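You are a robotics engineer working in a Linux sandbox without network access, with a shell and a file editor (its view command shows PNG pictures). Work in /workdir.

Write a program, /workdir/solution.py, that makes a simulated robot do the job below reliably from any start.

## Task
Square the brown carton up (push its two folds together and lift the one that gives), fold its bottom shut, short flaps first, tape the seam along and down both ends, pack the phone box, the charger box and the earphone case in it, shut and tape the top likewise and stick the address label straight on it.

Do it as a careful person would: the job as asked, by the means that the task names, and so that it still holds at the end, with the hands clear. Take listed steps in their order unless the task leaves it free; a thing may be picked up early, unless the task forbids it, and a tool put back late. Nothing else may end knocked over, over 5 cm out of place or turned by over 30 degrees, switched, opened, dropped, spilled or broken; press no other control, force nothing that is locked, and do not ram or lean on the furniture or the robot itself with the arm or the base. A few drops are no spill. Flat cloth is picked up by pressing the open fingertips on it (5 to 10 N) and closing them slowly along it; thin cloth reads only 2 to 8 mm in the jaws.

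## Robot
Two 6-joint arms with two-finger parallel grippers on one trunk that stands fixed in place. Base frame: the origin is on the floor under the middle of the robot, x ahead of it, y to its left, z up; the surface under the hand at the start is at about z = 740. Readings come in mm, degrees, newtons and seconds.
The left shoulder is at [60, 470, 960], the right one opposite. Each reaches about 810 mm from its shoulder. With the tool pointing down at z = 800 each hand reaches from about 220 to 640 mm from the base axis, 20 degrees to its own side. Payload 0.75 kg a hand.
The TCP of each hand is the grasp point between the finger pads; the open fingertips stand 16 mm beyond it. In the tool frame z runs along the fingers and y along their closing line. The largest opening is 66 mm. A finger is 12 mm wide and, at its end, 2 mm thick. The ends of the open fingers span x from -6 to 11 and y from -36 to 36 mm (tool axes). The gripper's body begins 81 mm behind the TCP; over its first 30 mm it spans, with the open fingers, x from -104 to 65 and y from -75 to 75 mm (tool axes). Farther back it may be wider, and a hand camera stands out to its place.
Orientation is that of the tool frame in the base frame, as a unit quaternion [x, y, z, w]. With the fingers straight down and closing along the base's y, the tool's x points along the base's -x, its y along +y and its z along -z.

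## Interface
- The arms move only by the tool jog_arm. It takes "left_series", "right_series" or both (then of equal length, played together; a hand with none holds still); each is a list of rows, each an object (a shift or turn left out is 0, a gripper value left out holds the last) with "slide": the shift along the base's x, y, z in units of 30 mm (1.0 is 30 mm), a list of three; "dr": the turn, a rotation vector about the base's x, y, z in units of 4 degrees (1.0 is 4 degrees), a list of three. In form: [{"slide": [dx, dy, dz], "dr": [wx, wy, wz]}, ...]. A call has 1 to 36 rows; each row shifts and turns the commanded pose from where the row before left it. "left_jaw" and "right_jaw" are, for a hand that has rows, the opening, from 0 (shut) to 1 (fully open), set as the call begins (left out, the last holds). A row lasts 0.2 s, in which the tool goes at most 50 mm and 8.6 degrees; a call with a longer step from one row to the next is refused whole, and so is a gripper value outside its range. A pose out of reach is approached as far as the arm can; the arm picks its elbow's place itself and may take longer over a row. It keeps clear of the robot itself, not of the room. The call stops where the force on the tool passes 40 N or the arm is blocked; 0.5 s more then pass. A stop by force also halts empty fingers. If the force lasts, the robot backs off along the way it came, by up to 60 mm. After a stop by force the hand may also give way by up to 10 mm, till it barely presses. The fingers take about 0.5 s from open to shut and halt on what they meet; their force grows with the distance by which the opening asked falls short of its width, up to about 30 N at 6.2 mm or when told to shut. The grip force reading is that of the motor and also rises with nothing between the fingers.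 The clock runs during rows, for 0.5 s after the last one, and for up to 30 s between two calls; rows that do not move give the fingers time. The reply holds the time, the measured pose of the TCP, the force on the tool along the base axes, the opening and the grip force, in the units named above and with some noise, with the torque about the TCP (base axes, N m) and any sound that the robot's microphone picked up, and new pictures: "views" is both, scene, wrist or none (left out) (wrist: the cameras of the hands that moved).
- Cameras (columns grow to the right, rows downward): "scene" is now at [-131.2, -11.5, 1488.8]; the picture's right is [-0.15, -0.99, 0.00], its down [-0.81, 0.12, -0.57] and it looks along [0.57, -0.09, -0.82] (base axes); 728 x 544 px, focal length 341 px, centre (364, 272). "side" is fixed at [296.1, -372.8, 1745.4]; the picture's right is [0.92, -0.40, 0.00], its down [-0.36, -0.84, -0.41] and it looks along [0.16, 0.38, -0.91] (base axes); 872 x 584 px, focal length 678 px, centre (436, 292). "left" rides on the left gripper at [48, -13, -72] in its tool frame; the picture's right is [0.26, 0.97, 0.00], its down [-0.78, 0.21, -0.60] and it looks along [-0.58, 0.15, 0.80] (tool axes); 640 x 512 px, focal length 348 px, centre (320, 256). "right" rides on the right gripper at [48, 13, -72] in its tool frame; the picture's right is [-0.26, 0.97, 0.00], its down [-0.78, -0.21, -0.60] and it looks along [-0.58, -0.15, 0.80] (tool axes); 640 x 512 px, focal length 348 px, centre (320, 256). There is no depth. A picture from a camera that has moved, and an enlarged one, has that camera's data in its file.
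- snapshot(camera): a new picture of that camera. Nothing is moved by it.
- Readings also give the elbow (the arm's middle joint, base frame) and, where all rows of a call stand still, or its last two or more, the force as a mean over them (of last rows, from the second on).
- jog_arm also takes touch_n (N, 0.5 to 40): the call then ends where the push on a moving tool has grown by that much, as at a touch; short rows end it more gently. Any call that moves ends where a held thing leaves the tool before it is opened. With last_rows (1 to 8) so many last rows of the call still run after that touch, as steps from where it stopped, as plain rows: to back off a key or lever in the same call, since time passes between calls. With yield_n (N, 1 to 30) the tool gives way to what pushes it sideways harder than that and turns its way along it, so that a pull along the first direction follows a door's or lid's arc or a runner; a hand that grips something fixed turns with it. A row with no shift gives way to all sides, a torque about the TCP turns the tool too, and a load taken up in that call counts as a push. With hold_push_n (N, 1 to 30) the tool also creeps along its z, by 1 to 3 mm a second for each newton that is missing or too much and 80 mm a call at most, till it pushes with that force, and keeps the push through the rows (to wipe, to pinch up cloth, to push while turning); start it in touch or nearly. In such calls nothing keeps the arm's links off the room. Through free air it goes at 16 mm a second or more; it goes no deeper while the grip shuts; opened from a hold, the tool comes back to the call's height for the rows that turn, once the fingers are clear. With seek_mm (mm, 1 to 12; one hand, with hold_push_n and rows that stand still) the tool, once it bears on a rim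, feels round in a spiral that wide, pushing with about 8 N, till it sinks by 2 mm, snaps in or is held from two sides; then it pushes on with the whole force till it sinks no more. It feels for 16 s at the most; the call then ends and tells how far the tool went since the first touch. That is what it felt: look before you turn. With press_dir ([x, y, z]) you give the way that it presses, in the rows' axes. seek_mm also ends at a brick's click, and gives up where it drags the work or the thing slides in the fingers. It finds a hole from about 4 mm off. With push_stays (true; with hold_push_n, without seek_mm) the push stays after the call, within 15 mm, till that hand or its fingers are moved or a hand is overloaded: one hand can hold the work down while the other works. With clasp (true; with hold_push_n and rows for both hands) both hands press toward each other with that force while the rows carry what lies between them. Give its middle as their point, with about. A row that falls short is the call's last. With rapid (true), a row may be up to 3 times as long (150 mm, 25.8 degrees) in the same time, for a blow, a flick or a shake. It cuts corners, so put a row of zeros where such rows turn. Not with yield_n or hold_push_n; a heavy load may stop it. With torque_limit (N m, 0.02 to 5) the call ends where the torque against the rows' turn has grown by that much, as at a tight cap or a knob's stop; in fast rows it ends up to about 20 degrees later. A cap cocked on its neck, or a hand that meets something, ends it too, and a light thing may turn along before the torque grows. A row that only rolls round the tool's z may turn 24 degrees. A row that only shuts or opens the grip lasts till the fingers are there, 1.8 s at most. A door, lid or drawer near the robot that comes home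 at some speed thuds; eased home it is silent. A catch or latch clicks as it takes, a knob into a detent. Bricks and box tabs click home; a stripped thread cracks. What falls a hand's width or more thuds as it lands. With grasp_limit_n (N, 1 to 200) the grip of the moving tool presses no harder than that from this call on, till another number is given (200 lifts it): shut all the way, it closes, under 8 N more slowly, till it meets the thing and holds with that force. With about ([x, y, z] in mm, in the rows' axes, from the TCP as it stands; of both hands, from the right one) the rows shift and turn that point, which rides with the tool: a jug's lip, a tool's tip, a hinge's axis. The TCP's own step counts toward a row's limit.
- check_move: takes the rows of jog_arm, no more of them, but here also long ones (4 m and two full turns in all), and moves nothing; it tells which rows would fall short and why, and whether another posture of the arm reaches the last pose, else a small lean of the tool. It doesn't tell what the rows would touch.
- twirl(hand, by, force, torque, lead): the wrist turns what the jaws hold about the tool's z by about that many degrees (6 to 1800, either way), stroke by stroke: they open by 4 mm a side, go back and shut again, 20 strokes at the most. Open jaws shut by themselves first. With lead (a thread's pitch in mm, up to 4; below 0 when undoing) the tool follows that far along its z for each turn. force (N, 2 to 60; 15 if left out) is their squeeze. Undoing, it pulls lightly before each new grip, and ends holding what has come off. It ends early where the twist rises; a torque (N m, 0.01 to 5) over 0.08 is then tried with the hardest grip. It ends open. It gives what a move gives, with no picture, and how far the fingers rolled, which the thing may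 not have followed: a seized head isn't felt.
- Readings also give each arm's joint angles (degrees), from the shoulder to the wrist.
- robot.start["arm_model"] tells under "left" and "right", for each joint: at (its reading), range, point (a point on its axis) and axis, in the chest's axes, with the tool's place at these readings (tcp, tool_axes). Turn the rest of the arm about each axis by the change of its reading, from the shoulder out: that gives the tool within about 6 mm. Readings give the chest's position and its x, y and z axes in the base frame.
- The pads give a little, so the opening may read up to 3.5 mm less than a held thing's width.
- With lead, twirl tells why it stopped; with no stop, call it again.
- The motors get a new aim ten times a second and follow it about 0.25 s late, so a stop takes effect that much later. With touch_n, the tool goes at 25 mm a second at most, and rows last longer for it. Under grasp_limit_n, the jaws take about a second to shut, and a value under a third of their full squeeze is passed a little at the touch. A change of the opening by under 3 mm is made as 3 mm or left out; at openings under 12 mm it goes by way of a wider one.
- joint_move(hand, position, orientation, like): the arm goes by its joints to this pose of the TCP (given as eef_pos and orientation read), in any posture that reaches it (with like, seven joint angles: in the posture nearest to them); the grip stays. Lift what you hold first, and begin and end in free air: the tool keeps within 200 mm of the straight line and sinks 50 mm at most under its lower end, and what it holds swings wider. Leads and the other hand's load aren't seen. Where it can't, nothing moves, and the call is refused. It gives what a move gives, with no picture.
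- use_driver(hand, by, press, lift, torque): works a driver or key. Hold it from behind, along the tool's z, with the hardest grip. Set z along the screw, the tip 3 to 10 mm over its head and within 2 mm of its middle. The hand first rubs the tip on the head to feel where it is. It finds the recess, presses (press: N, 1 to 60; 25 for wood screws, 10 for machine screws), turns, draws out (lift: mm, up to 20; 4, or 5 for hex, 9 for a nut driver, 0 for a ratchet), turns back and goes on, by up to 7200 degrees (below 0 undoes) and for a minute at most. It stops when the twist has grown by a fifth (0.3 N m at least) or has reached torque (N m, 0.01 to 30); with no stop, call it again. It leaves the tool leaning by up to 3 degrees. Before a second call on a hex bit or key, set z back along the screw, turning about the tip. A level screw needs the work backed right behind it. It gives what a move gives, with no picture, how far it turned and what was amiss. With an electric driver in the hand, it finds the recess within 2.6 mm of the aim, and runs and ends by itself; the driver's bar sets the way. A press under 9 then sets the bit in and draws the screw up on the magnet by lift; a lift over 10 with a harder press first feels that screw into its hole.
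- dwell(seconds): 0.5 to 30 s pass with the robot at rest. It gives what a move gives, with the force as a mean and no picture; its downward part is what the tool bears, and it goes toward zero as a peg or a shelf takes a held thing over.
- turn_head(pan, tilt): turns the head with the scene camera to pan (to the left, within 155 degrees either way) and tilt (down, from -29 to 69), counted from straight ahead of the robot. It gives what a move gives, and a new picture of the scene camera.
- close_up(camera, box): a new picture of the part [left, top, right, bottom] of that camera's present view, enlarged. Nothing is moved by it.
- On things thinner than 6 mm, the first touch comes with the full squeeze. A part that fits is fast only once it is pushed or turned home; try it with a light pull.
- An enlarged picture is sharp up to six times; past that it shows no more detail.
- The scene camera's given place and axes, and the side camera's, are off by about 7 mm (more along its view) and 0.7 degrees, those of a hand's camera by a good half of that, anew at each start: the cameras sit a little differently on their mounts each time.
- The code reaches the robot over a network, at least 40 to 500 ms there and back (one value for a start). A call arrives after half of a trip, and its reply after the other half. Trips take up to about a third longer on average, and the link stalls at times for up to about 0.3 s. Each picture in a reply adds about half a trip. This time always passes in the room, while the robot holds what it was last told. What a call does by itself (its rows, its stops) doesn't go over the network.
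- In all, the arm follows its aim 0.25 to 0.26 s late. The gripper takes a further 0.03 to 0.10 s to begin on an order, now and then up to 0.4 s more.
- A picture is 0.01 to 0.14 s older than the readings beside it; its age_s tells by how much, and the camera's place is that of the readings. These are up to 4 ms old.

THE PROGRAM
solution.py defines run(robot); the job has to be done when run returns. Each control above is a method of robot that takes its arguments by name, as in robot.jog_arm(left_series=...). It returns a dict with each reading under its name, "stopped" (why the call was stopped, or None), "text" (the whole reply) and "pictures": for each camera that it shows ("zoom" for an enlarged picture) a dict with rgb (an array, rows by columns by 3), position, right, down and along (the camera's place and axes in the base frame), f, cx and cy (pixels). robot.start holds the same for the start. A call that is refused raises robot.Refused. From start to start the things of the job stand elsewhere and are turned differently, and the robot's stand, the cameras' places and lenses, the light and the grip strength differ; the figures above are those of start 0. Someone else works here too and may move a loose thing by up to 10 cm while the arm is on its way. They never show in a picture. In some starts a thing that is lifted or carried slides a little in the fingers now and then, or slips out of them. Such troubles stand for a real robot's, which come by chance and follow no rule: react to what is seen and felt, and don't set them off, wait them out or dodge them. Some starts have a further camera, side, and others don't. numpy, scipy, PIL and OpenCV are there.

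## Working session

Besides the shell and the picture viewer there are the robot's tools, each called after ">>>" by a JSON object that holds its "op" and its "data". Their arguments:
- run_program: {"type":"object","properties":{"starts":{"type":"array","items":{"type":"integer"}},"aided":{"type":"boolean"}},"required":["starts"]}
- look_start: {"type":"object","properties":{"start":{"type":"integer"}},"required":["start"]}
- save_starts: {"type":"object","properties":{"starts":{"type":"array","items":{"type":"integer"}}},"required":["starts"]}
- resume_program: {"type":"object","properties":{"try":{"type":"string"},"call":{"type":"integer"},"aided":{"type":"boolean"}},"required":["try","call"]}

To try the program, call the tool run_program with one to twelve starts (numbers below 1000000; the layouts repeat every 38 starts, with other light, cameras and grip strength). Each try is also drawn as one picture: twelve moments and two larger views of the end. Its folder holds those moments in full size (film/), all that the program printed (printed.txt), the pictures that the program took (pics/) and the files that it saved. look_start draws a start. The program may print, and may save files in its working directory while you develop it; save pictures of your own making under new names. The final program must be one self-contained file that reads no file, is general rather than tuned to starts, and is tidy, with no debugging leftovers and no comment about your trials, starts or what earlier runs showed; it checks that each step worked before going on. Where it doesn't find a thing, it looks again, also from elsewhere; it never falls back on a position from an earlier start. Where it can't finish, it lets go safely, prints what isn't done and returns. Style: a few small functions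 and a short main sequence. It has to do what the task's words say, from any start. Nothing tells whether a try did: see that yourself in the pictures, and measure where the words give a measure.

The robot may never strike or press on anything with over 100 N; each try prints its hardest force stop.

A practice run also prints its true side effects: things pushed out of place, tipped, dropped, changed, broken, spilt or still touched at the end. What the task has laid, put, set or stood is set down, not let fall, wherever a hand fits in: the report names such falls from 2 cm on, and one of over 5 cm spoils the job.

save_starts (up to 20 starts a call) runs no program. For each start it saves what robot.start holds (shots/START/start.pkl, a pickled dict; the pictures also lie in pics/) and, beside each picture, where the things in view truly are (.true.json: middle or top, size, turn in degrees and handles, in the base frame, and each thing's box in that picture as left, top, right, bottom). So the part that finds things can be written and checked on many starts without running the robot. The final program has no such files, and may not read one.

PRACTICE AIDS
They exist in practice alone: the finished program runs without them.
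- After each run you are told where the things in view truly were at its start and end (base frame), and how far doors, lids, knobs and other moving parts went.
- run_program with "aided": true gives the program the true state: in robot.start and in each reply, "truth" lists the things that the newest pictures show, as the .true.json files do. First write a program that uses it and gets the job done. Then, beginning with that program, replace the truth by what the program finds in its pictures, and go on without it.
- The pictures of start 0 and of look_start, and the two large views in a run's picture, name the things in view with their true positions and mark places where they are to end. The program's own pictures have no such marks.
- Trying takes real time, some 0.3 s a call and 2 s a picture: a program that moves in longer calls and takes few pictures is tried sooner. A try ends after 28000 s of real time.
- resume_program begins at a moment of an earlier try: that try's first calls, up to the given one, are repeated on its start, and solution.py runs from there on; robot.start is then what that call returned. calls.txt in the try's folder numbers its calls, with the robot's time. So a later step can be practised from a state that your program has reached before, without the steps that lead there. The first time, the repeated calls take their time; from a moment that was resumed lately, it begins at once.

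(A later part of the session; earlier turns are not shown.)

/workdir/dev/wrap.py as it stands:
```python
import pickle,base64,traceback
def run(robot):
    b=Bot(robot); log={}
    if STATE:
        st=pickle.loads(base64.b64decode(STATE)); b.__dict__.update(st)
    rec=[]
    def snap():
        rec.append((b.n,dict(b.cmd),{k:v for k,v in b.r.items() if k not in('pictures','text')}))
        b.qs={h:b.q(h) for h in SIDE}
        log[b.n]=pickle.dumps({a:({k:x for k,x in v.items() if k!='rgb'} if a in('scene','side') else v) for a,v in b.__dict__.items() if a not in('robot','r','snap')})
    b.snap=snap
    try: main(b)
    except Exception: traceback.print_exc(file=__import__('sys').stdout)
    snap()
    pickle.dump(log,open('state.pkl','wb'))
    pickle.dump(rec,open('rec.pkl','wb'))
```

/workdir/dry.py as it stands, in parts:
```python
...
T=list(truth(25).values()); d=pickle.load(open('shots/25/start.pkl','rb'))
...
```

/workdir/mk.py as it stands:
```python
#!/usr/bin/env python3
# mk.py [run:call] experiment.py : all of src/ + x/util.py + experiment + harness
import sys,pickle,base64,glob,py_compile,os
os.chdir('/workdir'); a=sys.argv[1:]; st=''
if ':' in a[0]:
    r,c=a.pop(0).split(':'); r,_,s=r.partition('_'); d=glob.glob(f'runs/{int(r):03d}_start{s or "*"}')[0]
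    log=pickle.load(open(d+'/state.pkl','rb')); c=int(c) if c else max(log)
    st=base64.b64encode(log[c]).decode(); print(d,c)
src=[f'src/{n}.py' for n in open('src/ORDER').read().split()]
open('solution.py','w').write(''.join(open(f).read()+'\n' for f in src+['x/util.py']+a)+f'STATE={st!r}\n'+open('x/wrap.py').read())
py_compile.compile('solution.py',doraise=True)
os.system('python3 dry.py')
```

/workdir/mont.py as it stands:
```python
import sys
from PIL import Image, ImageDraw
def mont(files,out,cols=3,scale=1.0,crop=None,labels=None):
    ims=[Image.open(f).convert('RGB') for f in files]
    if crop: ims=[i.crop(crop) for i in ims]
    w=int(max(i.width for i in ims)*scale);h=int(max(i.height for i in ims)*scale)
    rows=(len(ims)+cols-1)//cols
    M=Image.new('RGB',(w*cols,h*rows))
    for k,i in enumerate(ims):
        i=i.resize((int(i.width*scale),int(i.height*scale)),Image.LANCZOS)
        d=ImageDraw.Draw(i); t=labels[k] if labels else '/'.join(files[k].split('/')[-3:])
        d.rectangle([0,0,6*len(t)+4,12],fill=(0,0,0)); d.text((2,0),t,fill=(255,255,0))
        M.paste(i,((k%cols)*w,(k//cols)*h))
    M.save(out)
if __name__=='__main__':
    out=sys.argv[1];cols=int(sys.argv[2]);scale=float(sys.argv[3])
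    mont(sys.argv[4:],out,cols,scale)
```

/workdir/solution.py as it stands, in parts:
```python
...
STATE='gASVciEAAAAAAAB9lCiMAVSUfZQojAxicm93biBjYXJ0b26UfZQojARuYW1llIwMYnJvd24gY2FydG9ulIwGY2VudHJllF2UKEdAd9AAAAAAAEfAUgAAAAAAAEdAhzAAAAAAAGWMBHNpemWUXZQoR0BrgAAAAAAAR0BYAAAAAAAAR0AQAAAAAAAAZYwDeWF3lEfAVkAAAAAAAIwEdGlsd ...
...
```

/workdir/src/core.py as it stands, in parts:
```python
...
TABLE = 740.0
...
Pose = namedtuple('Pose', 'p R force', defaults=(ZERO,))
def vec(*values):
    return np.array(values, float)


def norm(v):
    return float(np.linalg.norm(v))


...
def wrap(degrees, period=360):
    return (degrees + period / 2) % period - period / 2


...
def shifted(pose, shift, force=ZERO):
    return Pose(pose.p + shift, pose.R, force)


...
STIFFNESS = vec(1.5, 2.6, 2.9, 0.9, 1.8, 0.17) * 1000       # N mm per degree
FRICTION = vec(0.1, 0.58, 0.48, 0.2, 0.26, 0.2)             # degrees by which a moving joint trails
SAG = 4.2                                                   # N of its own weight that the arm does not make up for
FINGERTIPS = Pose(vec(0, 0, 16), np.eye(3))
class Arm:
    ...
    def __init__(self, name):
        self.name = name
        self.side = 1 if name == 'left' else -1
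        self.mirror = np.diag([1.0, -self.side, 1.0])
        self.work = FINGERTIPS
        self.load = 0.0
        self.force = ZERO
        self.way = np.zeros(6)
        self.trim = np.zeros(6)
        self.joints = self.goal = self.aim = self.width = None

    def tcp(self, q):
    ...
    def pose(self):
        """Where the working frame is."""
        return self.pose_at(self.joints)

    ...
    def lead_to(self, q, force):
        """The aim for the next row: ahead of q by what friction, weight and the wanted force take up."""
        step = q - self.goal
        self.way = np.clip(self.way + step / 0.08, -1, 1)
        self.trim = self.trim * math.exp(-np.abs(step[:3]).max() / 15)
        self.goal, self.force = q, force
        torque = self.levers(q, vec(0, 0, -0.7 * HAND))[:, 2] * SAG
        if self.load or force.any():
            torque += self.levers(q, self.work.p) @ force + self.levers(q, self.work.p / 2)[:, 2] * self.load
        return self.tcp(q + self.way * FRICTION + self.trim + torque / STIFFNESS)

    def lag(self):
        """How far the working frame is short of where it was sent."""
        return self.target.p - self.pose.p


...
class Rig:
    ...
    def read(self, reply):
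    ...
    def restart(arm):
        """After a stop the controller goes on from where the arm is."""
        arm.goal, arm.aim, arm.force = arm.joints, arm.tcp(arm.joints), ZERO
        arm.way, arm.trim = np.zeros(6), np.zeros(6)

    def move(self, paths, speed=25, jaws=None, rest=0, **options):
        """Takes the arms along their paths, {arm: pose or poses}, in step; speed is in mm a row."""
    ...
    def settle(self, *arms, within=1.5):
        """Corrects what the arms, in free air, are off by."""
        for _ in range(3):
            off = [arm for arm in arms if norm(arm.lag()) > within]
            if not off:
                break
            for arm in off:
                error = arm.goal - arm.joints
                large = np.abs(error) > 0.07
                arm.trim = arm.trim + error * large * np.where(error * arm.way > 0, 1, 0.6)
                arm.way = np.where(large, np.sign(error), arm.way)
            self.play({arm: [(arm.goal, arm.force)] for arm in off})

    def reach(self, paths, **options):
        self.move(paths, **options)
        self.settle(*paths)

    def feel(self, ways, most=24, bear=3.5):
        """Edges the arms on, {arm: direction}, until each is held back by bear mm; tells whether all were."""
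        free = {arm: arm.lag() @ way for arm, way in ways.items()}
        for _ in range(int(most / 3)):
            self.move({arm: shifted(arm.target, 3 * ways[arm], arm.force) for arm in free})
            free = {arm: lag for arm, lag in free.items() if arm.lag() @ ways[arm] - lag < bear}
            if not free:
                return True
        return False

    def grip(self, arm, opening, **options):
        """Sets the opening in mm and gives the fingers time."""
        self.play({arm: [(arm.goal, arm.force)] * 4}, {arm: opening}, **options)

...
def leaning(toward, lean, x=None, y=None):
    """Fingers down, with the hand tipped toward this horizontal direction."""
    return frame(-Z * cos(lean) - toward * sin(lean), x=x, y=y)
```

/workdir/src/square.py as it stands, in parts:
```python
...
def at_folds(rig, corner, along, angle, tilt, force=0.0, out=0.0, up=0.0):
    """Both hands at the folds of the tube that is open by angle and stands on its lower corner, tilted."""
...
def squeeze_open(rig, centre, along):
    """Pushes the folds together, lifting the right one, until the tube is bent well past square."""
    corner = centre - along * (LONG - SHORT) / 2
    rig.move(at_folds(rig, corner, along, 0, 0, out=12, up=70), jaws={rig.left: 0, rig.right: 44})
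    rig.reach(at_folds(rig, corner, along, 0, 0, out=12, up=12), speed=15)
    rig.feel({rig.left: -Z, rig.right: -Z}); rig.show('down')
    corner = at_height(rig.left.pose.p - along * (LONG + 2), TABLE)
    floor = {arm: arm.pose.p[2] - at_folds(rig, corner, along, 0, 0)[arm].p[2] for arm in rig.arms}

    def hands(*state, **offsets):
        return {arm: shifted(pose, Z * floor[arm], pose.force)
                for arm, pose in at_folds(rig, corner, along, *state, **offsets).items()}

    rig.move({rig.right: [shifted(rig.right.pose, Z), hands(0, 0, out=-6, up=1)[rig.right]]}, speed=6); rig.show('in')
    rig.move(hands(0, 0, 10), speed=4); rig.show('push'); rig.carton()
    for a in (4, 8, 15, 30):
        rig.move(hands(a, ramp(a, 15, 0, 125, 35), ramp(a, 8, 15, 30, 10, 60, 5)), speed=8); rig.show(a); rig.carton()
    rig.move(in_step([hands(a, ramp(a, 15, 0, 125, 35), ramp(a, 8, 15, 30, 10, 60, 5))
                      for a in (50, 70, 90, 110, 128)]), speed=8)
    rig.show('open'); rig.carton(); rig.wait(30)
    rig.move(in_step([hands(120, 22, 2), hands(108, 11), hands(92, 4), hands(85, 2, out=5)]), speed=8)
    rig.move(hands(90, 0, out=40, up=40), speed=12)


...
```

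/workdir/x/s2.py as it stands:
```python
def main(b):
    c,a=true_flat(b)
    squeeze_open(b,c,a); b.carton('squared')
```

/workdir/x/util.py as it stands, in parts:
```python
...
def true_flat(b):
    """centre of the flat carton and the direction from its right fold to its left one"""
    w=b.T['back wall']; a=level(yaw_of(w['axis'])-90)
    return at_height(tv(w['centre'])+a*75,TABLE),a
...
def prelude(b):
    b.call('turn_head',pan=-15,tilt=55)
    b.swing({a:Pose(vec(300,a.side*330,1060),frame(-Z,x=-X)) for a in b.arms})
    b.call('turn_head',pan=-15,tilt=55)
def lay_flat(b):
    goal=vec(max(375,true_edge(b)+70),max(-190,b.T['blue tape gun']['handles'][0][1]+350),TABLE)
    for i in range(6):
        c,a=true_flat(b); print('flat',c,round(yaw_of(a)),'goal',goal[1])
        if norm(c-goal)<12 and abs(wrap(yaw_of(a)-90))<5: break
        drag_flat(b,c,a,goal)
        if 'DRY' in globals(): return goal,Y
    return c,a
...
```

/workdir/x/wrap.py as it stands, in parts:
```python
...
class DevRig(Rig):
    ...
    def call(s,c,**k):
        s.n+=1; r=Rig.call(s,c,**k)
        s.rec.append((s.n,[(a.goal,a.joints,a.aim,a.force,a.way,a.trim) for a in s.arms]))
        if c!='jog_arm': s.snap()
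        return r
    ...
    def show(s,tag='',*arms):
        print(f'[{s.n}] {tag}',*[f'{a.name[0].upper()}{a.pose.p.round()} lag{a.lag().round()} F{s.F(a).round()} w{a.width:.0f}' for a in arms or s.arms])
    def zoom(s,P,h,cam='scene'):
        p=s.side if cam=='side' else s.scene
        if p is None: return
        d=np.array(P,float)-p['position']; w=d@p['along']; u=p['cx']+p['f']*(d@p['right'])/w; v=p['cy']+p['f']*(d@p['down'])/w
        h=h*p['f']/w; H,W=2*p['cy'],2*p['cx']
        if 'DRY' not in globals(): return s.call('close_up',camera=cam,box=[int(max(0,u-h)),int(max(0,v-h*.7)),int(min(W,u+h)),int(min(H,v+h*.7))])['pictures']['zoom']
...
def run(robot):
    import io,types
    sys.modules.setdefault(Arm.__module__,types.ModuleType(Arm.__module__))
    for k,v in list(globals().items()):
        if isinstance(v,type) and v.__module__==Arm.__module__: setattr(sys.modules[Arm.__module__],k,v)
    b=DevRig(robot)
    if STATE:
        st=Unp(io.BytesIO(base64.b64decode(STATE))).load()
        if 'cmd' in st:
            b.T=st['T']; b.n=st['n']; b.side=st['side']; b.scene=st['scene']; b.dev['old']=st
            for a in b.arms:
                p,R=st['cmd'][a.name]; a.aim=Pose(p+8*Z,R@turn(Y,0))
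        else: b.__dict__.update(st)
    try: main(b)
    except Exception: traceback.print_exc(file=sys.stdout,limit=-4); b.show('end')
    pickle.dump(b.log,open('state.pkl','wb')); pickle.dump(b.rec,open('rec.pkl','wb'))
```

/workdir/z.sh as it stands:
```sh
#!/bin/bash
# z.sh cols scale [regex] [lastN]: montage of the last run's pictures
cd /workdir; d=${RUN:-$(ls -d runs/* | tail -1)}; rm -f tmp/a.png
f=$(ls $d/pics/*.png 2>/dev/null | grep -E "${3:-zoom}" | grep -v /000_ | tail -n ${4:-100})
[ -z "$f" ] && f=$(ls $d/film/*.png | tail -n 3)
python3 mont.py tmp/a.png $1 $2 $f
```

```bash
cd /workdir
python3 - <<'E'
s=open('src/core.py').read()
s=s.replace('''        self.way = np.zeros(6)
        self.trim = np.zeros(6)
''','''        self.way = np.zeros(6)
        self.leads = np.array([-FRICTION, FRICTION])
''')
s=s.replace('''        self.trim = self.trim * math.exp(-np.abs(step[:3]).max() / 15)
''','')
s=s.replace('''        return self.tcp(q + self.way * FRICTION + self.trim + torque / STIFFNESS)
''','''        return self.tcp(q + (self.leads * [1 - self.way, 1 + self.way]).sum(0) / 2 + torque / STIFFNESS)

    def learn(self):
        """Takes from what the joints are off by, in free air, how far ahead their aims have to be."""
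        error = self.goal - self.joints
        self.leads = self.leads + error * np.array([self.way < -0.5, self.way > 0.5])
        self.leads = np.clip(self.leads, -3 * FRICTION - 0.5, 3 * FRICTION + 0.5)
        self.way = np.where(np.abs(error) > 0.1, np.sign(error), self.way)
''')
s=s.replace("        arm.way, arm.trim = np.zeros(6), np.zeros(6)\n","        arm.way = np.zeros(6)\n")
s=s.replace('''                error = arm.goal - arm.joints
                large = np.abs(error) > 0.07
                arm.trim = arm.trim + error * large * np.where(error * arm.way > 0, 1, 0.6)
                arm.way = np.where(large, np.sign(error), arm.way)
''','''                arm.learn()
''')
a=s.index('    def feel('); b=s.index('    def grip(')
s=s[:a]+'''    def feel(self, ways, most=30):
        """Edges the arms on the way they came, {arm: direction}, until each is held up; tells whether all were."""
        trails = {arm: [arm.pose.p @ way] for arm, way in ways.items()}
        for _ in range(int(most / 3)):
            self.move({arm: shifted(arm.target, 3 * ways[arm], arm.force) for arm in trails})
            for arm, trail in list(trails.items()):
                trail.append(arm.pose.p @ ways[arm])
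                if len(trail) > 2 and trail[-1] - trail[-3] < 2.2:
                    del trails[arm]
            if not trails:
                return True
        return False

'''+s[b:]
s=s.replace("SAG = 4.2   ","SAG = 5.5   ").replace("FRICTION = vec(0.1, 0.58, 0.48, 0.2, 0.26, 0.2)","FRICTION = vec(0.1, 0.62, 0.45, 0.2, 0.26, 0.2)")
open('src/core.py','w').write(s)
s=open('src/square.py').read()
s=s.replace('''    rig.move(at_folds(rig, corner, along, 0, 0, out=12, up=70), jaws={rig.left: 0, rig.right: 44})
    rig.reach(at_folds(rig, corner, along, 0, 0, out=12, up=12), speed=15)
''','''    rig.move(at_folds(rig, corner, along, 0, 0, out=12, up=90), jaws={rig.left: 0, rig.right: 44})
    rig.reach(at_folds(rig, corner, along, 0, 0, out=12, up=45)); rig.show('above')
    rig.move(at_folds(rig, corner, along, 0, 0, out=12, up=9), speed=15); rig.show('near')
''')
open('src/square.py','w').write(s)
s=open('x/wrap.py').read()
s=s.replace("a.way,a.trim)","a.way,a.leads)").replace("        else: b.__dict__.update(st)\n","        else: b.__dict__.update(st)\n        for a in b.arms: a.__dict__.setdefault('leads',np.array([-FRICTION,FRICTION]))\n")
open('x/wrap.py','w').write(s)
E
./mk.py 67:8 x/s2.py
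```

```text
dry left: [ 40.  21.  94.  -2.  20. -38.] .. [ 59.  44. 105.  90.  40.  26.] right: [  -3.    4.  115.   -0.   23. -151.] .. [ 29.  35. 132.  69.  55.   3.]
runs/067_start4 8
```

>>> {"op": "resume_program", "data": {"try": "067_start4", "call": 8, "aided": true}}

```text
start 4: the program ran to its end; ended at 76 s after 18 calls; force stops 0; side effects: none; picture: runs/069_start4/film.png
truly, at the start (base frame, mm): brown carton middle [435.0, -110.0, 742.0], turned -86.0 degrees; phone box middle [349.0, 200.0, 757.0], turned -137.0 degrees; brown carton inside top [393.0, -113.0, 818.0], turned -86.0 degrees; charger box middle [480.0, 216.0, 757.0], turned -115.0 degrees; earphone case middle [480.0, 74.0, 752.0], turned 12.0 degrees; address label middle [616.0, 122.0, 815.0], turned -87.0 degrees; brown carton left bottom flap middle [351.0, -81.0, 748.0], turned to 0.0 degrees (shut 90.0, open 0.0); white test lead middle [430.0, 389.0, 742.0]; brown carton front bottom flap middle [349.0, -116.0, 742.0], turned to 0.0 degrees (shut 90.0, open 0.0); yellow test lead middle [325.0, 386.0, 743.0]; brown carton left wall middle [433.0, -75.0, 748.0], turned to 2.0 degrees (shut 90.0, open 0.0); brown carton back bottom flap middle [360.0, -266.0, 751.0], turned to 0.0 degrees (shut 90.0, open 0.0); label feeder middle [642.0, 123.0, 777.0], turned -87.0 degrees; brown carton left top flap middle [515.0, -69.0, 748.0], turned to 0.0 degrees (shut 90.0, open 0.0); brown carton back wall middle [446.0, -259.0, 751.0], turned to 178.0 degrees (shut 90.0, open 0.0); brown carton front top flap middle [521.0, -103.0, 742.0], turned to 0.0 degrees (shut 90.0, open 0.0)
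truly, at the end (base frame, mm): brown carton middle [382.0, -76.0, 742.0], turned -89.0 degrees; phone box middle [349.0, 200.0, 757.0], turned -137.0 degrees; brown carton inside top [340.0, -77.0, 819.0], turned -89.0 degrees; charger box middle [480.0, 216.0, 757.0], turned -115.0 degrees; earphone case middle [480.0, 74.0, 752.0], turned 12.0 degrees; address label middle [616.0, 122.0, 815.0], turned -87.0 degrees; brown carton left wall middle [382.0, -41.0, 748.0], turned to 2.0 degrees (shut 90.0, open 0.0); brown carton left bottom flap middle [299.0, -42.0, 748.0], turned to 0.4 degrees (shut 90.0, open 0.0); brown carton left top flap middle [464.0, -40.0, 748.0], turned to 0.0 degrees (shut 90.0, open 0.0); brown carton front bottom flap middle [296.0, -77.0, 742.0], turned to -0.0 degrees (shut 90.0, open 0.0); brown carton front top flap middle [469.0, -75.0, 742.0], turned to 0.0 degrees (shut 90.0, open 0.0); brown carton back wall middle [385.0, -226.0, 751.0], turned to 178.0 degrees (shut 90.0, open 0.0); brown carton back top flap middle [471.0, -224.0, 751.0], turned to 0.0 degrees (shut 90.0, open 0.0); brown carton back bottom flap middle [298.0, -227.0, 751.0], turned to 0.0 degrees (shut 90.0, open 0.0); label feeder middle [642.0, 123.0, 777.0], turned -87.0 degrees; yellow test lead middle [325.0, 386.0, 743.0]
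truly, parts that move: brown carton left bottom flap turns from 90 (shut) to 0 (open) degrees: 0 at the start, 0 to 0.4 on the way, 0.4 at the end; brown carton front bottom flap turns from 90 (shut) to 0 (open) degrees: 0 at the start, 0 to 0 on the way, -0 at the end; brown carton left wall turns from 90 (shut) to 0 (open) degrees: 2 at the start, 2 to 2 on the way, 2 at the end; brown carton back bottom flap turns from 90 (shut) to 0 (open) degrees: 0 at the start, 0 to 0 on the way, 0 at the end; brown carton left top flap turns from 90 (shut) to 0 (open) degrees: 0 at the start, 0 to 0 on the way, 0 at the end; brown carton back wall turns from 90 (shut) to 0 (open) degrees: 178 at the start, 178 to 178 on the way, 178 at the end; brown carton front top flap turns from 90 (shut) to 0 (open) degrees: 0 at the start, 0 to 0 on the way, 0 at the end; brown carton back top flap turns from 90 (shut) to 0 (open) degrees: 0 at the start, 0 to 0 on the way, 0 at the end
[10] above L[380.  51. 788.] lag[-1.  1. -1.] F[ 2. -0.  3.] w0 R[ 382. -349.  787.] lag[1. 0. 1.] F[1. 0. 4.] w44
[11] near L[380.  52. 750.] lag[-1.  0.  1.] F[-3.  3.  3.] w0 R[ 384. -350.  751.] lag[-1.  1.  1.] F[-4. -0.  5.] w44
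[16] down L[382.  48. 741.] lag[-3.  4. -5.] F[-7.  8. 10.] w0 R[ 386. -350.  747.] lag[-3.  1. -4.] F[-10.  -2.  17.] w42
[17] in L[382.  48. 741.] lag[-3.  4. -5.] F[-7.  8. 10.] w0 R[ 385. -325.  747.] lag[1. 2. 1.] F[ 3. -1. -4.] w44
[18] push L[383.  49. 741.] lag[-2. -0. -0.] F[-8.  9.  7.] w0 R[ 381. -323.  747.] lag[ 5. -6. -0.] F[-4. -5.  6.] w44
[18]  ctn [382.0, -64.0, 742.0] -91.0 0 th 2.0 
[19] 4 L[384.  49. 741.] lag[-2. -1.  0.] F[-6.  8.  7.] w0 R[ 379. -313.  759.] lag[  7. -15.  -2.] F[ 5. -1. -6.] w44
[19]  ctn [384.0, -64.0, 742.0] -90.0 0 th 2.0 
[20] 8 L[384.  49. 741.] lag[-2. -1.  0.] F[-6.  8.  7.] w0 R[ 376. -306.  770.] lag[ 10. -21.  -2.] F[ 6.  0. -7.] w44
[20]  ctn [384.0, -64.0, 742.0] -90.0 0 th 2.0 
[21] 15 L[385.  49. 741.] lag[-3. -0. -0.] F[-6.  8.  6.] w0 R[ 376. -305.  787.] lag[  9. -19.  -1.] F[ 6.  0. -7.] w44
[21]  ctn [384.0, -64.0, 742.0] -90.0 0 th 2.0 
[22] 30 L[375.  28. 768.] lag[ 7. 20. -9.] F[ 7. -7. -7.] w0 R[ 379. -300.  811.] lag[  6. -14.  -0.] F[ 0.  1. -6.] w44
[22]  ctn [382.0, -76.0, 742.0] -89.0 0 th 2.0 
[23] open L[377.  -2. 870.] lag[ 5. 11. -3.] F[ 1. -1. -6.] w0 R[ 381. -163.  899.] lag[ 3. -8. -2.] F[-7. -4.  1.] w44
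[23]  ctn [382.0, -76.0, 742.0] -89.0 0 th 2.0 
[26] squared ctn [382.0, -76.0, 742.0] -89.0 0 th 2.0
```

```bash
cd /workdir; cat > x/s3.py <<'E'
def main(b):
    L,R=b.arms
    b.move({L:shifted(L.target,vec(0,40,60))})
    for P,lean in ((vec(382,-349,TABLE),40),(vec(300,-349,TABLE),40),(vec(382,-349,TABLE),25),(vec(382,-349,TABLE),0),(vec(382,-300,TABLE+11.6),40)):
        Rr=leaning(-Y,lean,x=-Y)
        b.move({R:Pose(P+Z*80,Rr)},jaws={R:44}); b.reach({R:Pose(P+Z*45,Rr)}); b.move({R:Pose(P+Z*14,Rr)},speed=15)
        b.feel({R:-Z}); b.show((P,lean),R)
        if lean==40 and P[2]==TABLE: b.zoom(P-60*Y,130); b.zoom(P-60*Y,130,'side')
        b.move({R:Pose(P+Z*80,Rr)})
E
./mk.py 67:8 x/s3.py
```

```text
dry left: [ 57.   9. 108.  -4.  20.   0.] .. [ 60.  17. 110.  -0.  25.   5.] right: [  -4.    4.  120.   -0.   23. -170.] .. [ 24.  35. 145.  78.  53.   3.]
runs/067_start4 8
```

>>> {"op": "resume_program", "data": {"try": "067_start4", "call": 8, "aided": true}}

```text
start 4: the program ran to its end; ended at 68 s after 52 calls; force stops 0; side effects: none; picture: runs/070_start4/film.png
truly, at the start (base frame, mm): brown carton middle [435.0, -110.0, 742.0], turned -86.0 degrees; phone box middle [349.0, 200.0, 757.0], turned -137.0 degrees; brown carton inside top [393.0, -113.0, 818.0], turned -86.0 degrees; charger box middle [480.0, 216.0, 757.0], turned -115.0 degrees; earphone case middle [480.0, 74.0, 752.0], turned 12.0 degrees; address label middle [616.0, 122.0, 815.0], turned -87.0 degrees; brown carton left bottom flap middle [351.0, -81.0, 748.0], turned to 0.0 degrees (shut 90.0, open 0.0); white test lead middle [430.0, 389.0, 742.0]; brown carton front bottom flap middle [349.0, -116.0, 742.0], turned to 0.0 degrees (shut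 90.0, open 0.0); yellow test lead middle [325.0, 386.0, 743.0]; brown carton left wall middle [433.0, -75.0, 748.0], turned to 2.0 degrees (shut 90.0, open 0.0); brown carton back bottom flap middle [360.0, -266.0, 751.0], turned to 0.0 degrees (shut 90.0, open 0.0); label feeder middle [642.0, 123.0, 777.0], turned -87.0 degrees; brown carton left top flap middle [515.0, -69.0, 748.0], turned to 0.0 degrees (shut 90.0, open 0.0); brown carton back wall middle [446.0, -259.0, 751.0], turned to 178.0 degrees (shut 90.0, open 0.0); brown carton front top flap middle [521.0, -103.0, 742.0], turned to 0.0 degrees (shut 90.0, open 0.0)
truly, at the end (base frame, mm): brown carton middle [382.0, -72.0, 742.0], turned -90.0 degrees; phone box middle [349.0, 200.0, 757.0], turned -137.0 degrees; brown carton inside top [339.0, -72.0, 818.0], turned -90.0 degrees; charger box middle [480.0, 216.0, 757.0], turned -115.0 degrees; earphone case middle [480.0, 74.0, 752.0], turned 12.0 degrees; address label middle [616.0, 122.0, 815.0], turned -87.0 degrees; brown carton back wall middle [382.0, -222.0, 751.0], turned to 178.0 degrees (shut 90.0, open 0.0); brown carton right top flap middle [465.0, -256.0, 744.0], turned to 0.0 degrees (shut 90.0, open 0.0); brown carton back top flap middle [469.0, -221.0, 751.0], turned to 0.0 degrees (shut 90.0, open 0.0); brown carton back bottom flap middle [296.0, -222.0, 751.0], turned to 0.0 degrees (shut 90.0, open 0.0); blue tape gun middle [482.0, -461.0, 769.0], turned 10.0 degrees; brown carton left bottom flap middle [299.0, -37.0, 748.0], turned to 0.4 degrees (shut 90.0, open 0.0); brown carton left wall middle [381.0, -37.0, 748.0], turned to 2.0 degrees (shut 90.0, open 0.0); brown carton front bottom flap middle [295.0, -72.0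, 742.0], turned to -0.0 degrees (shut 90.0, open 0.0); brown carton left top flap middle [464.0, -36.0, 748.0], turned to 0.0 degrees (shut 90.0, open 0.0); brown carton front top flap middle [468.0, -71.0, 742.0], turned to 0.0 degrees (shut 90.0, open 0.0)
truly, parts that move: brown carton left bottom flap turns from 90 (shut) to 0 (open) degrees: 0 at the start, 0 to 0.4 on the way, 0.4 at the end; brown carton front bottom flap turns from 90 (shut) to 0 (open) degrees: 0 at the start, 0 to 0 on the way, -0 at the end; brown carton left wall turns from 90 (shut) to 0 (open) degrees: 2 at the start, 2 to 2 on the way, 2 at the end; brown carton back bottom flap turns from 90 (shut) to 0 (open) degrees: 0 at the start, 0 to 0 on the way, 0 at the end; brown carton left top flap turns from 90 (shut) to 0 (open) degrees: 0 at the start, 0 to 0 on the way, 0 at the end; brown carton back wall turns from 90 (shut) to 0 (open) degrees: 178 at the start, 178 to 178 on the way, 178 at the end; brown carton front top flap turns from 90 (shut) to 0 (open) degrees: 0 at the start, 0 to 0 on the way, 0 at the end; brown carton back top flap turns from 90 (shut) to 0 (open) degrees: 0 at the start, 0 to 0 on the way, 0 at the end
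[16] (array([ 382., -349.,  740.]), 40) R[ 385. -350.  747.] lag[-3.  1. -5.] F[-10.  -3.  20.] w42
[26] (array([ 300., -349.,  740.]), 40) R[ 303. -350.  747.] lag[-3.  1. -5.] F[-11.  -6.  31.] w42
[38] (array([ 382., -349.,  740.]), 25) R[ 385. -348.  743.] lag[-3. -1. -4.] F[-10.  -3.  18.] w42
[49] (array([ 382., -349.,  740.]), 0) R[ 383. -349.  740.] lag[-1. -0. -7.] F[-7. -3. 28.] w45
[59] (array([ 382. , -300. ,  751.6]), 40) R[ 389. -300.  755.] lag[-7. -0. -7.] F[-11.  -4.  21.] w42
```

```bash
cd /workdir; ./z.sh 2 0.9
```

```text
(no output)
```

View /workdir/tmp/a.png

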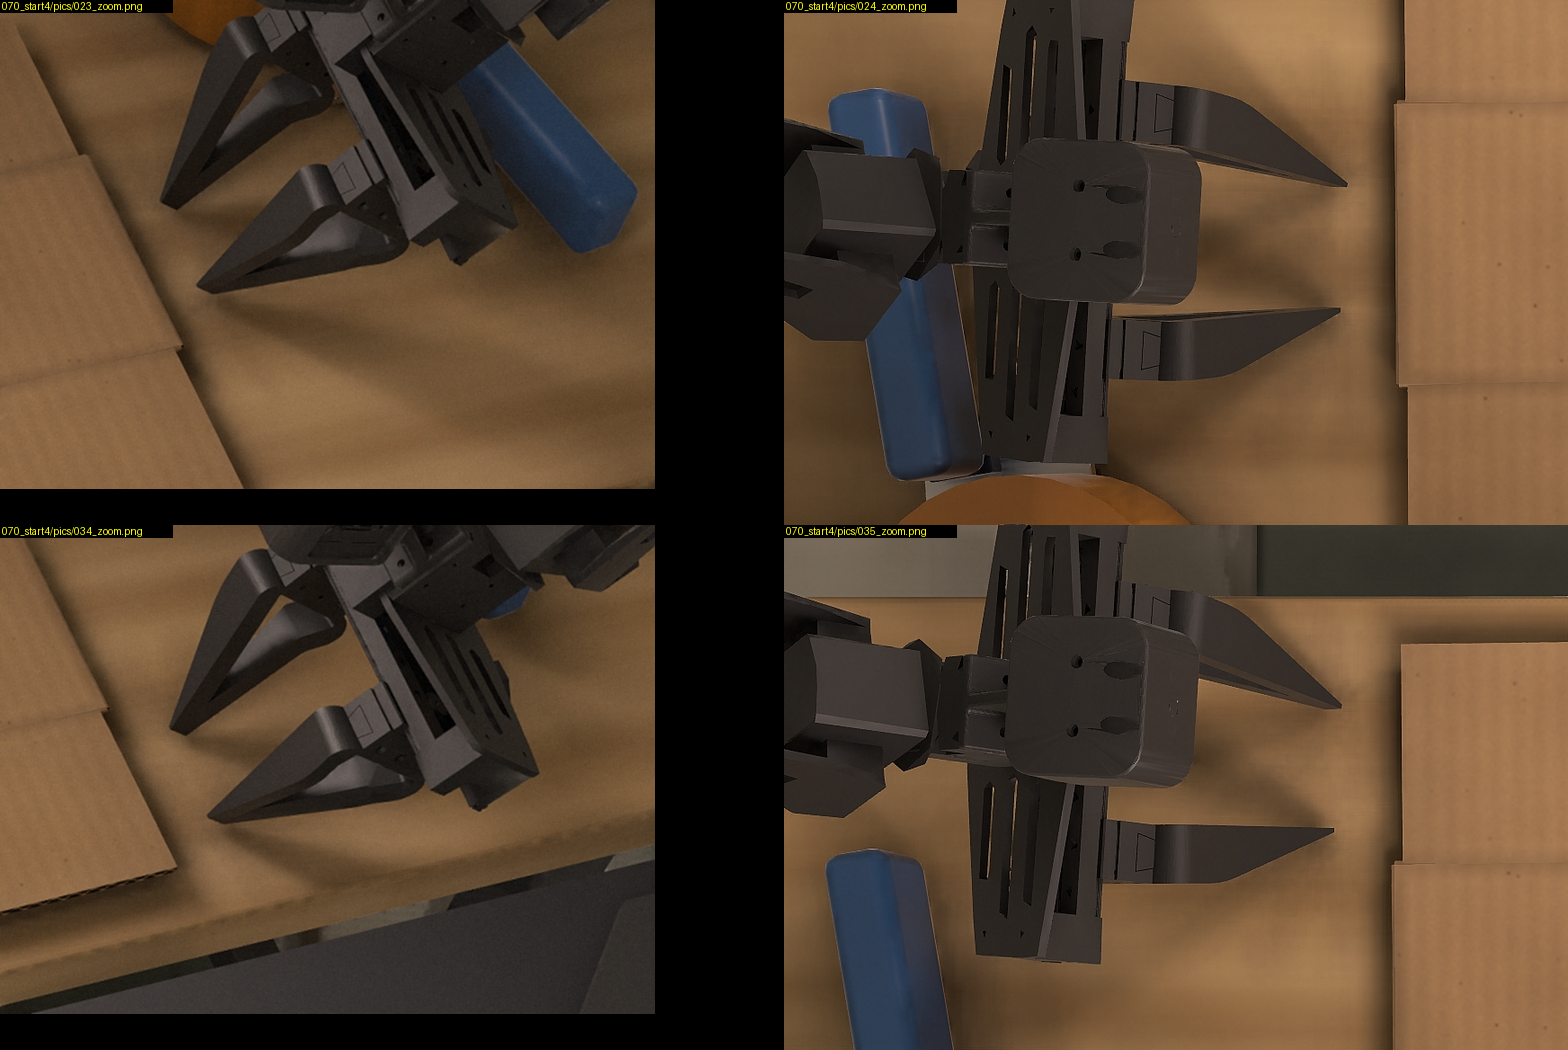

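```bash
cd /workdir
cat > x/s4.py <<'E'
def main(b):
    L,R=b.arms
    for lean,op,hov in ((32,44,0),(32,44,2),(32,0,0),(32,0,2),(26,44,0),(26,44,3),(35,30,0),(20,30,0),(32,30,4)):
        c,a=true_flat(b); RL=leaning(a,27,x=np.cross(Z,a)); RR=leaning(-a,lean,x=-a)
        pl,pr=Pose(c+a*190,RL),Pose(c-a*203,RR)
        def up(h): return {L:shifted(pl,Z*h),R:shifted(pr,Z*h)}
        b.move(up(70),jaws={L:0,R:op}); b.reach(up(40)); b.move(up(10),speed=15); b.feel({L:-Z,R:-Z})
        fl=R.pose.p[2]; p=Pose(R.pose.p+Z*max(hov,.5),RR)
        b.move({R:p}); b.move({R:shifted(p,a*12)},speed=6); b.feel({R:a})
        p=Pose(R.pose.p,RR); out=[f'lean{lean} op{op} hov{hov} floor{fl:.1f} z{p.p[2]:.1f} gap{(L.pose.p-p.p)@a:.1f} |']
        for F,h in ((10,0),(13,2),(13,8),(13,16),(16,16),(19,16)):
            b.move({R:shifted(p,Z*h+a*h*h/180,a*F)},speed=4); out.append(f"{F}/{h}: {b.T['left wall']['now']:.1f},{b.T['brown carton']['tilt']},{R.lag()@a:.0f},{norm(b.F(R)):.0f},{norm(b.F(L)):.0f}")
            if R.lag()@a<-9: break
        print(*out)
        b.move({R:[shifted(p,Z*5,a*5),shifted(p,Z*3),shifted(p,-a*15+Z*5)]},speed=5); b.move({L:shifted(L.pose,Z*30+a*8),R:shifted(p,-a*15+Z*30)})
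E
./mk.py 67:8 x/s4.py
```

```text
dry left: [45. 22. 92. -2. 20.  8.] .. [ 59.  45. 105.  40.  38.  25.] right: [  -1.    5.  124.   -1.   24. -146.] .. [ 24.  34. 131.  67.  49.   3.]
runs/067_start4 8
```

>>> {"op": "resume_program", "data": {"try": "067_start4", "call": 8, "aided": true}}

```text
start 4: the program ran to its end; ended at 218 s after 195 calls; force stops 0; side effects: none; picture: runs/071_start4/film.png
truly, at the start (base frame, mm): brown carton middle [435.0, -110.0, 742.0], turned -86.0 degrees; phone box middle [349.0, 200.0, 757.0], turned -137.0 degrees; brown carton inside top [393.0, -113.0, 818.0], turned -86.0 degrees; charger box middle [480.0, 216.0, 757.0], turned -115.0 degrees; earphone case middle [480.0, 74.0, 752.0], turned 12.0 degrees; address label middle [616.0, 122.0, 815.0], turned -87.0 degrees; brown carton left bottom flap middle [351.0, -81.0, 748.0], turned to 0.0 degrees (shut 90.0, open 0.0); white test lead middle [430.0, 389.0, 742.0]; brown carton front bottom flap middle [349.0, -116.0, 742.0], turned to 0.0 degrees (shut 90.0, open 0.0); yellow test lead middle [325.0, 386.0, 743.0]; brown carton left wall middle [433.0, -75.0, 748.0], turned to 2.0 degrees (shut 90.0, open 0.0); brown carton back bottom flap middle [360.0, -266.0, 751.0], turned to 0.0 degrees (shut 90.0, open 0.0); label feeder middle [642.0, 123.0, 777.0], turned -87.0 degrees; brown carton left top flap middle [515.0, -69.0, 748.0], turned to 0.0 degrees (shut 90.0, open 0.0); brown carton back wall middle [446.0, -259.0, 751.0], turned to 178.0 degrees (shut 90.0, open 0.0); brown carton front top flap middle [521.0, -103.0, 742.0], turned to 0.0 degrees (shut 90.0, open 0.0)
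truly, at the end (base frame, mm): brown carton middle [432.0, -35.0, 742.0], turned -99.0 degrees; phone box middle [349.0, 200.0, 757.0], turned -137.0 degrees; brown carton inside top [390.0, -28.0, 818.0], turned -99.0 degrees; charger box middle [480.0, 216.0, 757.0], turned -115.0 degrees; earphone case middle [490.0, 99.0, 752.0], turned 20.0 degrees; address label middle [616.0, 122.0, 815.0], turned -87.0 degrees; brown carton left wall middle [437.0, 0.0, 748.0], turned to 2.0 degrees (shut 90.0, open 0.0); brown carton right wall middle [403.0, -218.0, 744.0], turned to 2.0 degrees (shut 90.0, open 0.0); brown carton left top flap middle [519.0, -13.0, 748.0], turned to 0.0 degrees (shut 90.0, open 0.0); brown carton left bottom flap middle [356.0, 13.0, 748.0], turned to 0.2 degrees (shut 90.0, open 0.0); brown carton right top flap middle [484.0, -231.0, 744.0], turned to -0.0 degrees (shut 90.0, open 0.0); brown carton back wall middle [408.0, -183.0, 751.0], turned to 178.0 degrees (shut 90.0, open 0.0); brown carton right bottom flap middle [321.0, -204.0, 744.0], turned to -0.0 degrees (shut 90.0, open 0.0); brown carton front top flap middle [517.0, -48.0, 742.0], turned to 0.0 degrees (shut 90.0, open 0.0); brown carton front bottom flap middle [347.0, -21.0, 742.0], turned to 0.0 degrees (shut 90.0, open 0.0); brown carton back top flap middle [493.0, -196.0, 751.0], turned to 0.2 degrees (shut 90.0, open 0.0)
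truly, parts that move: brown carton left bottom flap turns from 90 (shut) to 0 (open) degrees: 0 at the start, 0 to 0.4 on the way, 0.2 at the end; brown carton front bottom flap turns from 90 (shut) to 0 (open) degrees: 0 at the start, 0 to 0 on the way, 0 at the end; brown carton left wall turns from 90 (shut) to 0 (open) degrees: 2 at the start, 2 to 9.6 on the way, 2 at the end; brown carton back bottom flap turns from 90 (shut) to 0 (open) degrees: 0 at the start, 0 to 0.2 on the way, 0.2 at the end; brown carton left top flap turns from 90 (shut) to 0 (open) degrees: 0 at the start, 0 to 0 on the way, 0 at the end; brown carton back wall turns from 90 (shut) to 0 (open) degrees: 178 at the start, 170.4 to 178 on the way, 178 at the end; brown carton front top flap turns from 90 (shut) to 0 (open) degrees: 0 at the start, 0 to 0 on the way, 0 at the end; brown carton back top flap turns from 90 (shut) to 0 (open) degrees: 0 at the start, 0 to 0.2 on the way, 0.2 at the end
lean32 op44 hov0 floor744.8 z746.7 gap369.9 | 10/0: 2.0,0,-3,9,9 13/2: 2.1,0,-5,11,9 13/8: 2.1,2,-5,13,10 13/16: 2.1,3,-4,12,11 16/16: 2.1,3,-5,15,12 19/16: 2.1,3,-7,14,13
lean32 op44 hov2 floor745.0 z746.9 gap371.4 | 10/0: 2.0,0,-2,10,13 13/2: 2.1,1,-4,12,14 13/8: 2.1,2,-5,12,14 13/16: 2.1,3,-4,13,14 16/16: 2.1,3,-5,13,14 19/16: 2.1,3,-8,16,16
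lean32 op0 hov0 floor745.1 z744.9 gap370.4 | 10/0: 2.0,0,-2,10,12 13/2: 2.0,0,-4,11,13 13/8: 2.1,1,-5,13,14 13/16: 2.1,2,-5,12,14 16/16: 2.1,3,-5,13,13 19/16: 2.1,3,-8,14,14
lean32 op0 hov2 floor744.8 z747.3 gap369.3 | 10/0: 2.1,0,-2,10,13 13/2: 2.1,1,-3,13,13 13/8: 2.1,2,-3,13,14 13/16: 2.1,3,-2,14,14 16/16: 2.1,3,-3,13,14 19/16: 2.1,3,-5,14,15
lean26 op44 hov0 floor743.2 z744.7 gap373.6 | 10/0: 2.0,0,-3,8,17 13/2: 2.0,0,-3,11,16 13/8: 2.0,1,-4,12,15 13/16: 2.0,2,-5,12,15 16/16: 5.5,1,-6,13,15 19/16: 8.8,0,-9,14,17
lean26 op44 hov3 floor743.6 z746.1 gap373.3 | 10/0: 2.0,0,-3,10,11 13/2: 2.0,1,-4,12,13 13/8: 2.0,2,-5,12,12 13/16: 2.0,3,-4,12,13 16/16: 3.2,2,-5,13,14 19/16: 9.6,0,-8,13,14
lean35 op30 hov0 floor745.8 z745.8 gap380.0 | 10/0: 2.0,0,-9,6,19
lean20 op30 hov0 floor741.8 z742.4 gap379.5 | 10/0: 2.0,0,-7,4,15 13/2: 2.0,1,-8,9,13 13/8: 2.0,2,-9,10,14 13/16: 2.0,3,-9,9,14
lean32 op30 hov4 floor745.0 z749.6 gap371.9 | 10/0: 2.0,1,-7,4,15 13/2: 2.0,1,-18,6,16
```

```bash
cd /workdir
cat > x/s4.py <<'E'
def main(b):
    L,R=b.arms
    if not STATE: prelude(b); lay_flat(b)
    for lean,op,hov in ((32,30,0),(32,30,3),(26,30,0),(26,30,2),(26,30,4),(22,30,0),(22,30,3)):
        c,a=true_flat(b); RL=leaning(a,29,x=np.cross(Z,a)); RR=leaning(-a,lean,x=-a)
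        pl,pr=Pose(c+a*190,RL),Pose(c-a*203,RR)
        def up(h): return {L:shifted(pl,Z*h),R:shifted(pr,Z*h)}
        b.move(up(70),jaws={L:0,R:op}); b.reach(up(40)); b.move(up(10),speed=15); b.feel({L:-Z,R:-Z})
        fl=R.pose.p[2]; p=Pose(R.pose.p+Z*max(hov,.5),RR)
        b.move({R:p}); b.move({R:shifted(p,a*((L.pose.p-p.p)@a-362))},speed=6)
        p=Pose(R.pose.p,RR); out=[f'lean{lean} hov{hov} floor{fl:.1f} z{p.p[2]:.1f} gap{(L.pose.p-p.p)@a:.1f} |']
        for F,h in ((10,0),(13,8),(13,18),(17,18),(21,18),(25,18),(29,18)):
            p=shifted(p,a*((R.pose.p-p.p)@a))
            b.move({R:shifted(p,Z*h,a*F)},speed=4); out.append(f"{F}: {b.T['left wall']['now']:.1f},{R.lag()@a:.0f},{norm(b.F(R)):.0f},{norm(b.F(L)):.0f}")
            if R.lag()@a<-9 or b.T['left wall']['now']>6: break
        print(*out)
        b.move({R:[shifted(p,Z*5,a*5),shifted(p,Z*3),shifted(p,-a*15+Z*5)]},speed=5); b.move({L:shifted(L.pose,Z*30+a*8),R:shifted(p,-a*15+Z*30)})
E
./mk.py 67:8 x/s4.py
```

```text
dry left: [45. 21. 94. -1. 20.  7.] .. [ 59.  44. 105.  46.  36.  21.] right: [   1.    5.  125.   -1.   24. -142.] .. [ 24.  32. 131.  63.  48.   3.]
runs/067_start4 8
```

>>> {"op": "resume_program", "data": {"try": "067_start4", "call": 8, "aided": true}}

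```text
start 4: the program ran to its end; ended at 163 s after 127 calls; force stops 0; side effects: post carton is still touched; picture: runs/072_start4/film.png
truly, at the start (base frame, mm): brown carton middle [435.0, -110.0, 742.0], turned -86.0 degrees; phone box middle [349.0, 200.0, 757.0], turned -137.0 degrees; brown carton inside top [393.0, -113.0, 818.0], turned -86.0 degrees; charger box middle [480.0, 216.0, 757.0], turned -115.0 degrees; earphone case middle [480.0, 74.0, 752.0], turned 12.0 degrees; address label middle [616.0, 122.0, 815.0], turned -87.0 degrees; brown carton left bottom flap middle [351.0, -81.0, 748.0], turned to 0.0 degrees (shut 90.0, open 0.0); white test lead middle [430.0, 389.0, 742.0]; brown carton front bottom flap middle [349.0, -116.0, 742.0], turned to 0.0 degrees (shut 90.0, open 0.0); yellow test lead middle [325.0, 386.0, 743.0]; brown carton left wall middle [433.0, -75.0, 748.0], turned to 2.0 degrees (shut 90.0, open 0.0); brown carton back bottom flap middle [360.0, -266.0, 751.0], turned to 0.0 degrees (shut 90.0, open 0.0); label feeder middle [642.0, 123.0, 777.0], turned -87.0 degrees; brown carton left top flap middle [515.0, -69.0, 748.0], turned to 0.0 degrees (shut 90.0, open 0.0); brown carton back wall middle [446.0, -259.0, 751.0], turned to 178.0 degrees (shut 90.0, open 0.0); brown carton front top flap middle [521.0, -103.0, 742.0], turned to 0.0 degrees (shut 90.0, open 0.0)
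truly, at the end (base frame, mm): brown carton middle [421.0, -18.0, 761.0], turned -103.0 degrees; phone box middle [349.0, 200.0, 757.0], turned -137.0 degrees; brown carton inside top [379.0, -15.0, 838.0], turned -103.0 degrees; charger box middle [480.0, 216.0, 757.0], turned -115.0 degrees; earphone case middle [497.0, 117.0, 752.0], turned 28.0 degrees; address label middle [616.0, 122.0, 815.0], turned -87.0 degrees; brown carton left wall middle [429.0, 15.0, 771.0], turned to 2.0 degrees (shut 90.0, open 0.0); brown carton right wall middle [378.0, -198.0, 746.0], turned to 2.0 degrees (shut 90.0, open 0.0); brown carton left bottom flap middle [349.0, 34.0, 771.0], turned to 0.2 degrees (shut 90.0, open 0.0); brown carton right top flap middle [459.0, -217.0, 746.0], turned to 0.2 degrees (shut 90.0, open 0.0); brown carton left top flap middle [509.0, -4.0, 771.0], turned to 0.0 degrees (shut 90.0, open 0.0); brown carton back wall middle [386.0, -164.0, 756.0], turned to 178.0 degrees (shut 90.0, open 0.0); brown carton front bottom flap middle [337.0, 2.0, 761.0], turned to 0.1 degrees (shut 90.0, open 0.0); brown carton back top flap middle [470.0, -184.0, 756.0], turned to 0.1 degrees (shut 90.0, open 0.0); brown carton right bottom flap middle [298.0, -179.0, 747.0], turned to 0.1 degrees (shut 90.0, open 0.0); brown carton front top flap middle [505.0, -38.0, 761.0], turned to 0.3 degrees (shut 90.0, open 0.0)
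truly, parts that move: brown carton left bottom flap turns from 90 (shut) to 0 (open) degrees: 0 at the start, 0 to 0.4 on the way, 0.2 at the end; brown carton front bottom flap turns from 90 (shut) to 0 (open) degrees: 0 at the start, 0 to 0.1 on the way, 0.1 at the end; brown carton left wall turns from 90 (shut) to 0 (open) degrees: 2 at the start, 2 to 13.2 on the way, 2 at the end; brown carton back bottom flap turns from 90 (shut) to 0 (open) degrees: 0 at the start, 0 to 0.1 on the way, 0.1 at the end; brown carton left top flap turns from 90 (shut) to 0 (open) degrees: 0 at the start, 0 to 0 on the way, 0 at the end; brown carton back wall turns from 90 (shut) to 0 (open) degrees: 178 at the start, 166.8 to 178 on the way, 178 at the end; brown carton front top flap turns from 90 (shut) to 0 (open) degrees: 0 at the start, 0 to 0.3 on the way, 0.3 at the end; brown carton back top flap turns from 90 (shut) to 0 (open) degrees: 0 at the start, 0 to 0.1 on the way, 0.1 at the end
lean32 hov0 floor744.8 z746.1 gap371.4 | 10: 2.0,-1,10,14 13: 2.0,-1,14,16 13: 2.1,-1,15,17 17: 2.1,-1,16,18 21: 2.1,-4,17,19 25: 10.1,-5,20,19
lean32 hov3 floor744.9 z746.9 gap371.4 | 10: 2.0,-2,10,14 13: 2.1,-2,12,15 13: 2.1,-1,13,15 17: 2.1,-3,15,16 21: 2.1,-4,17,17 25: 10.9,-5,21,19
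lean26 hov0 floor743.3 z743.7 gap371.9 | 10: 2.0,-2,13,17 13: 2.1,-1,15,17 13: 9.0,-3,13,16
lean26 hov2 floor743.7 z746.6 gap372.9 | 10: 2.0,-3,11,17 13: 3.8,-1,13,18 13: 10.2,-3,13,18
lean26 hov4 floor743.5 z748.2 gap372.7 | 10: 2.0,-2,11,16 13: 2.0,-21,7,16
lean22 hov0 floor742.6 z742.7 gap376.3 | 10: 2.0,-5,12,13 13: 2.0,-2,12,16 13: 2.0,-3,14,15 17: 2.0,-4,16,17 21: 2.0,-6,20,15 25: 2.0,-7,23,18 29: 2.0,-7,27,20
lean22 hov3 floor742.2 z742.7 gap372.9 | 10: 2.0,-2,9,15 13: 2.0,-3,12,15 13: 2.0,-3,14,16 17: 2.0,-3,15,16 21: 2.0,-5,20,18 25: 2.0,-6,23,19 29: 13.2,-10,28,21
```

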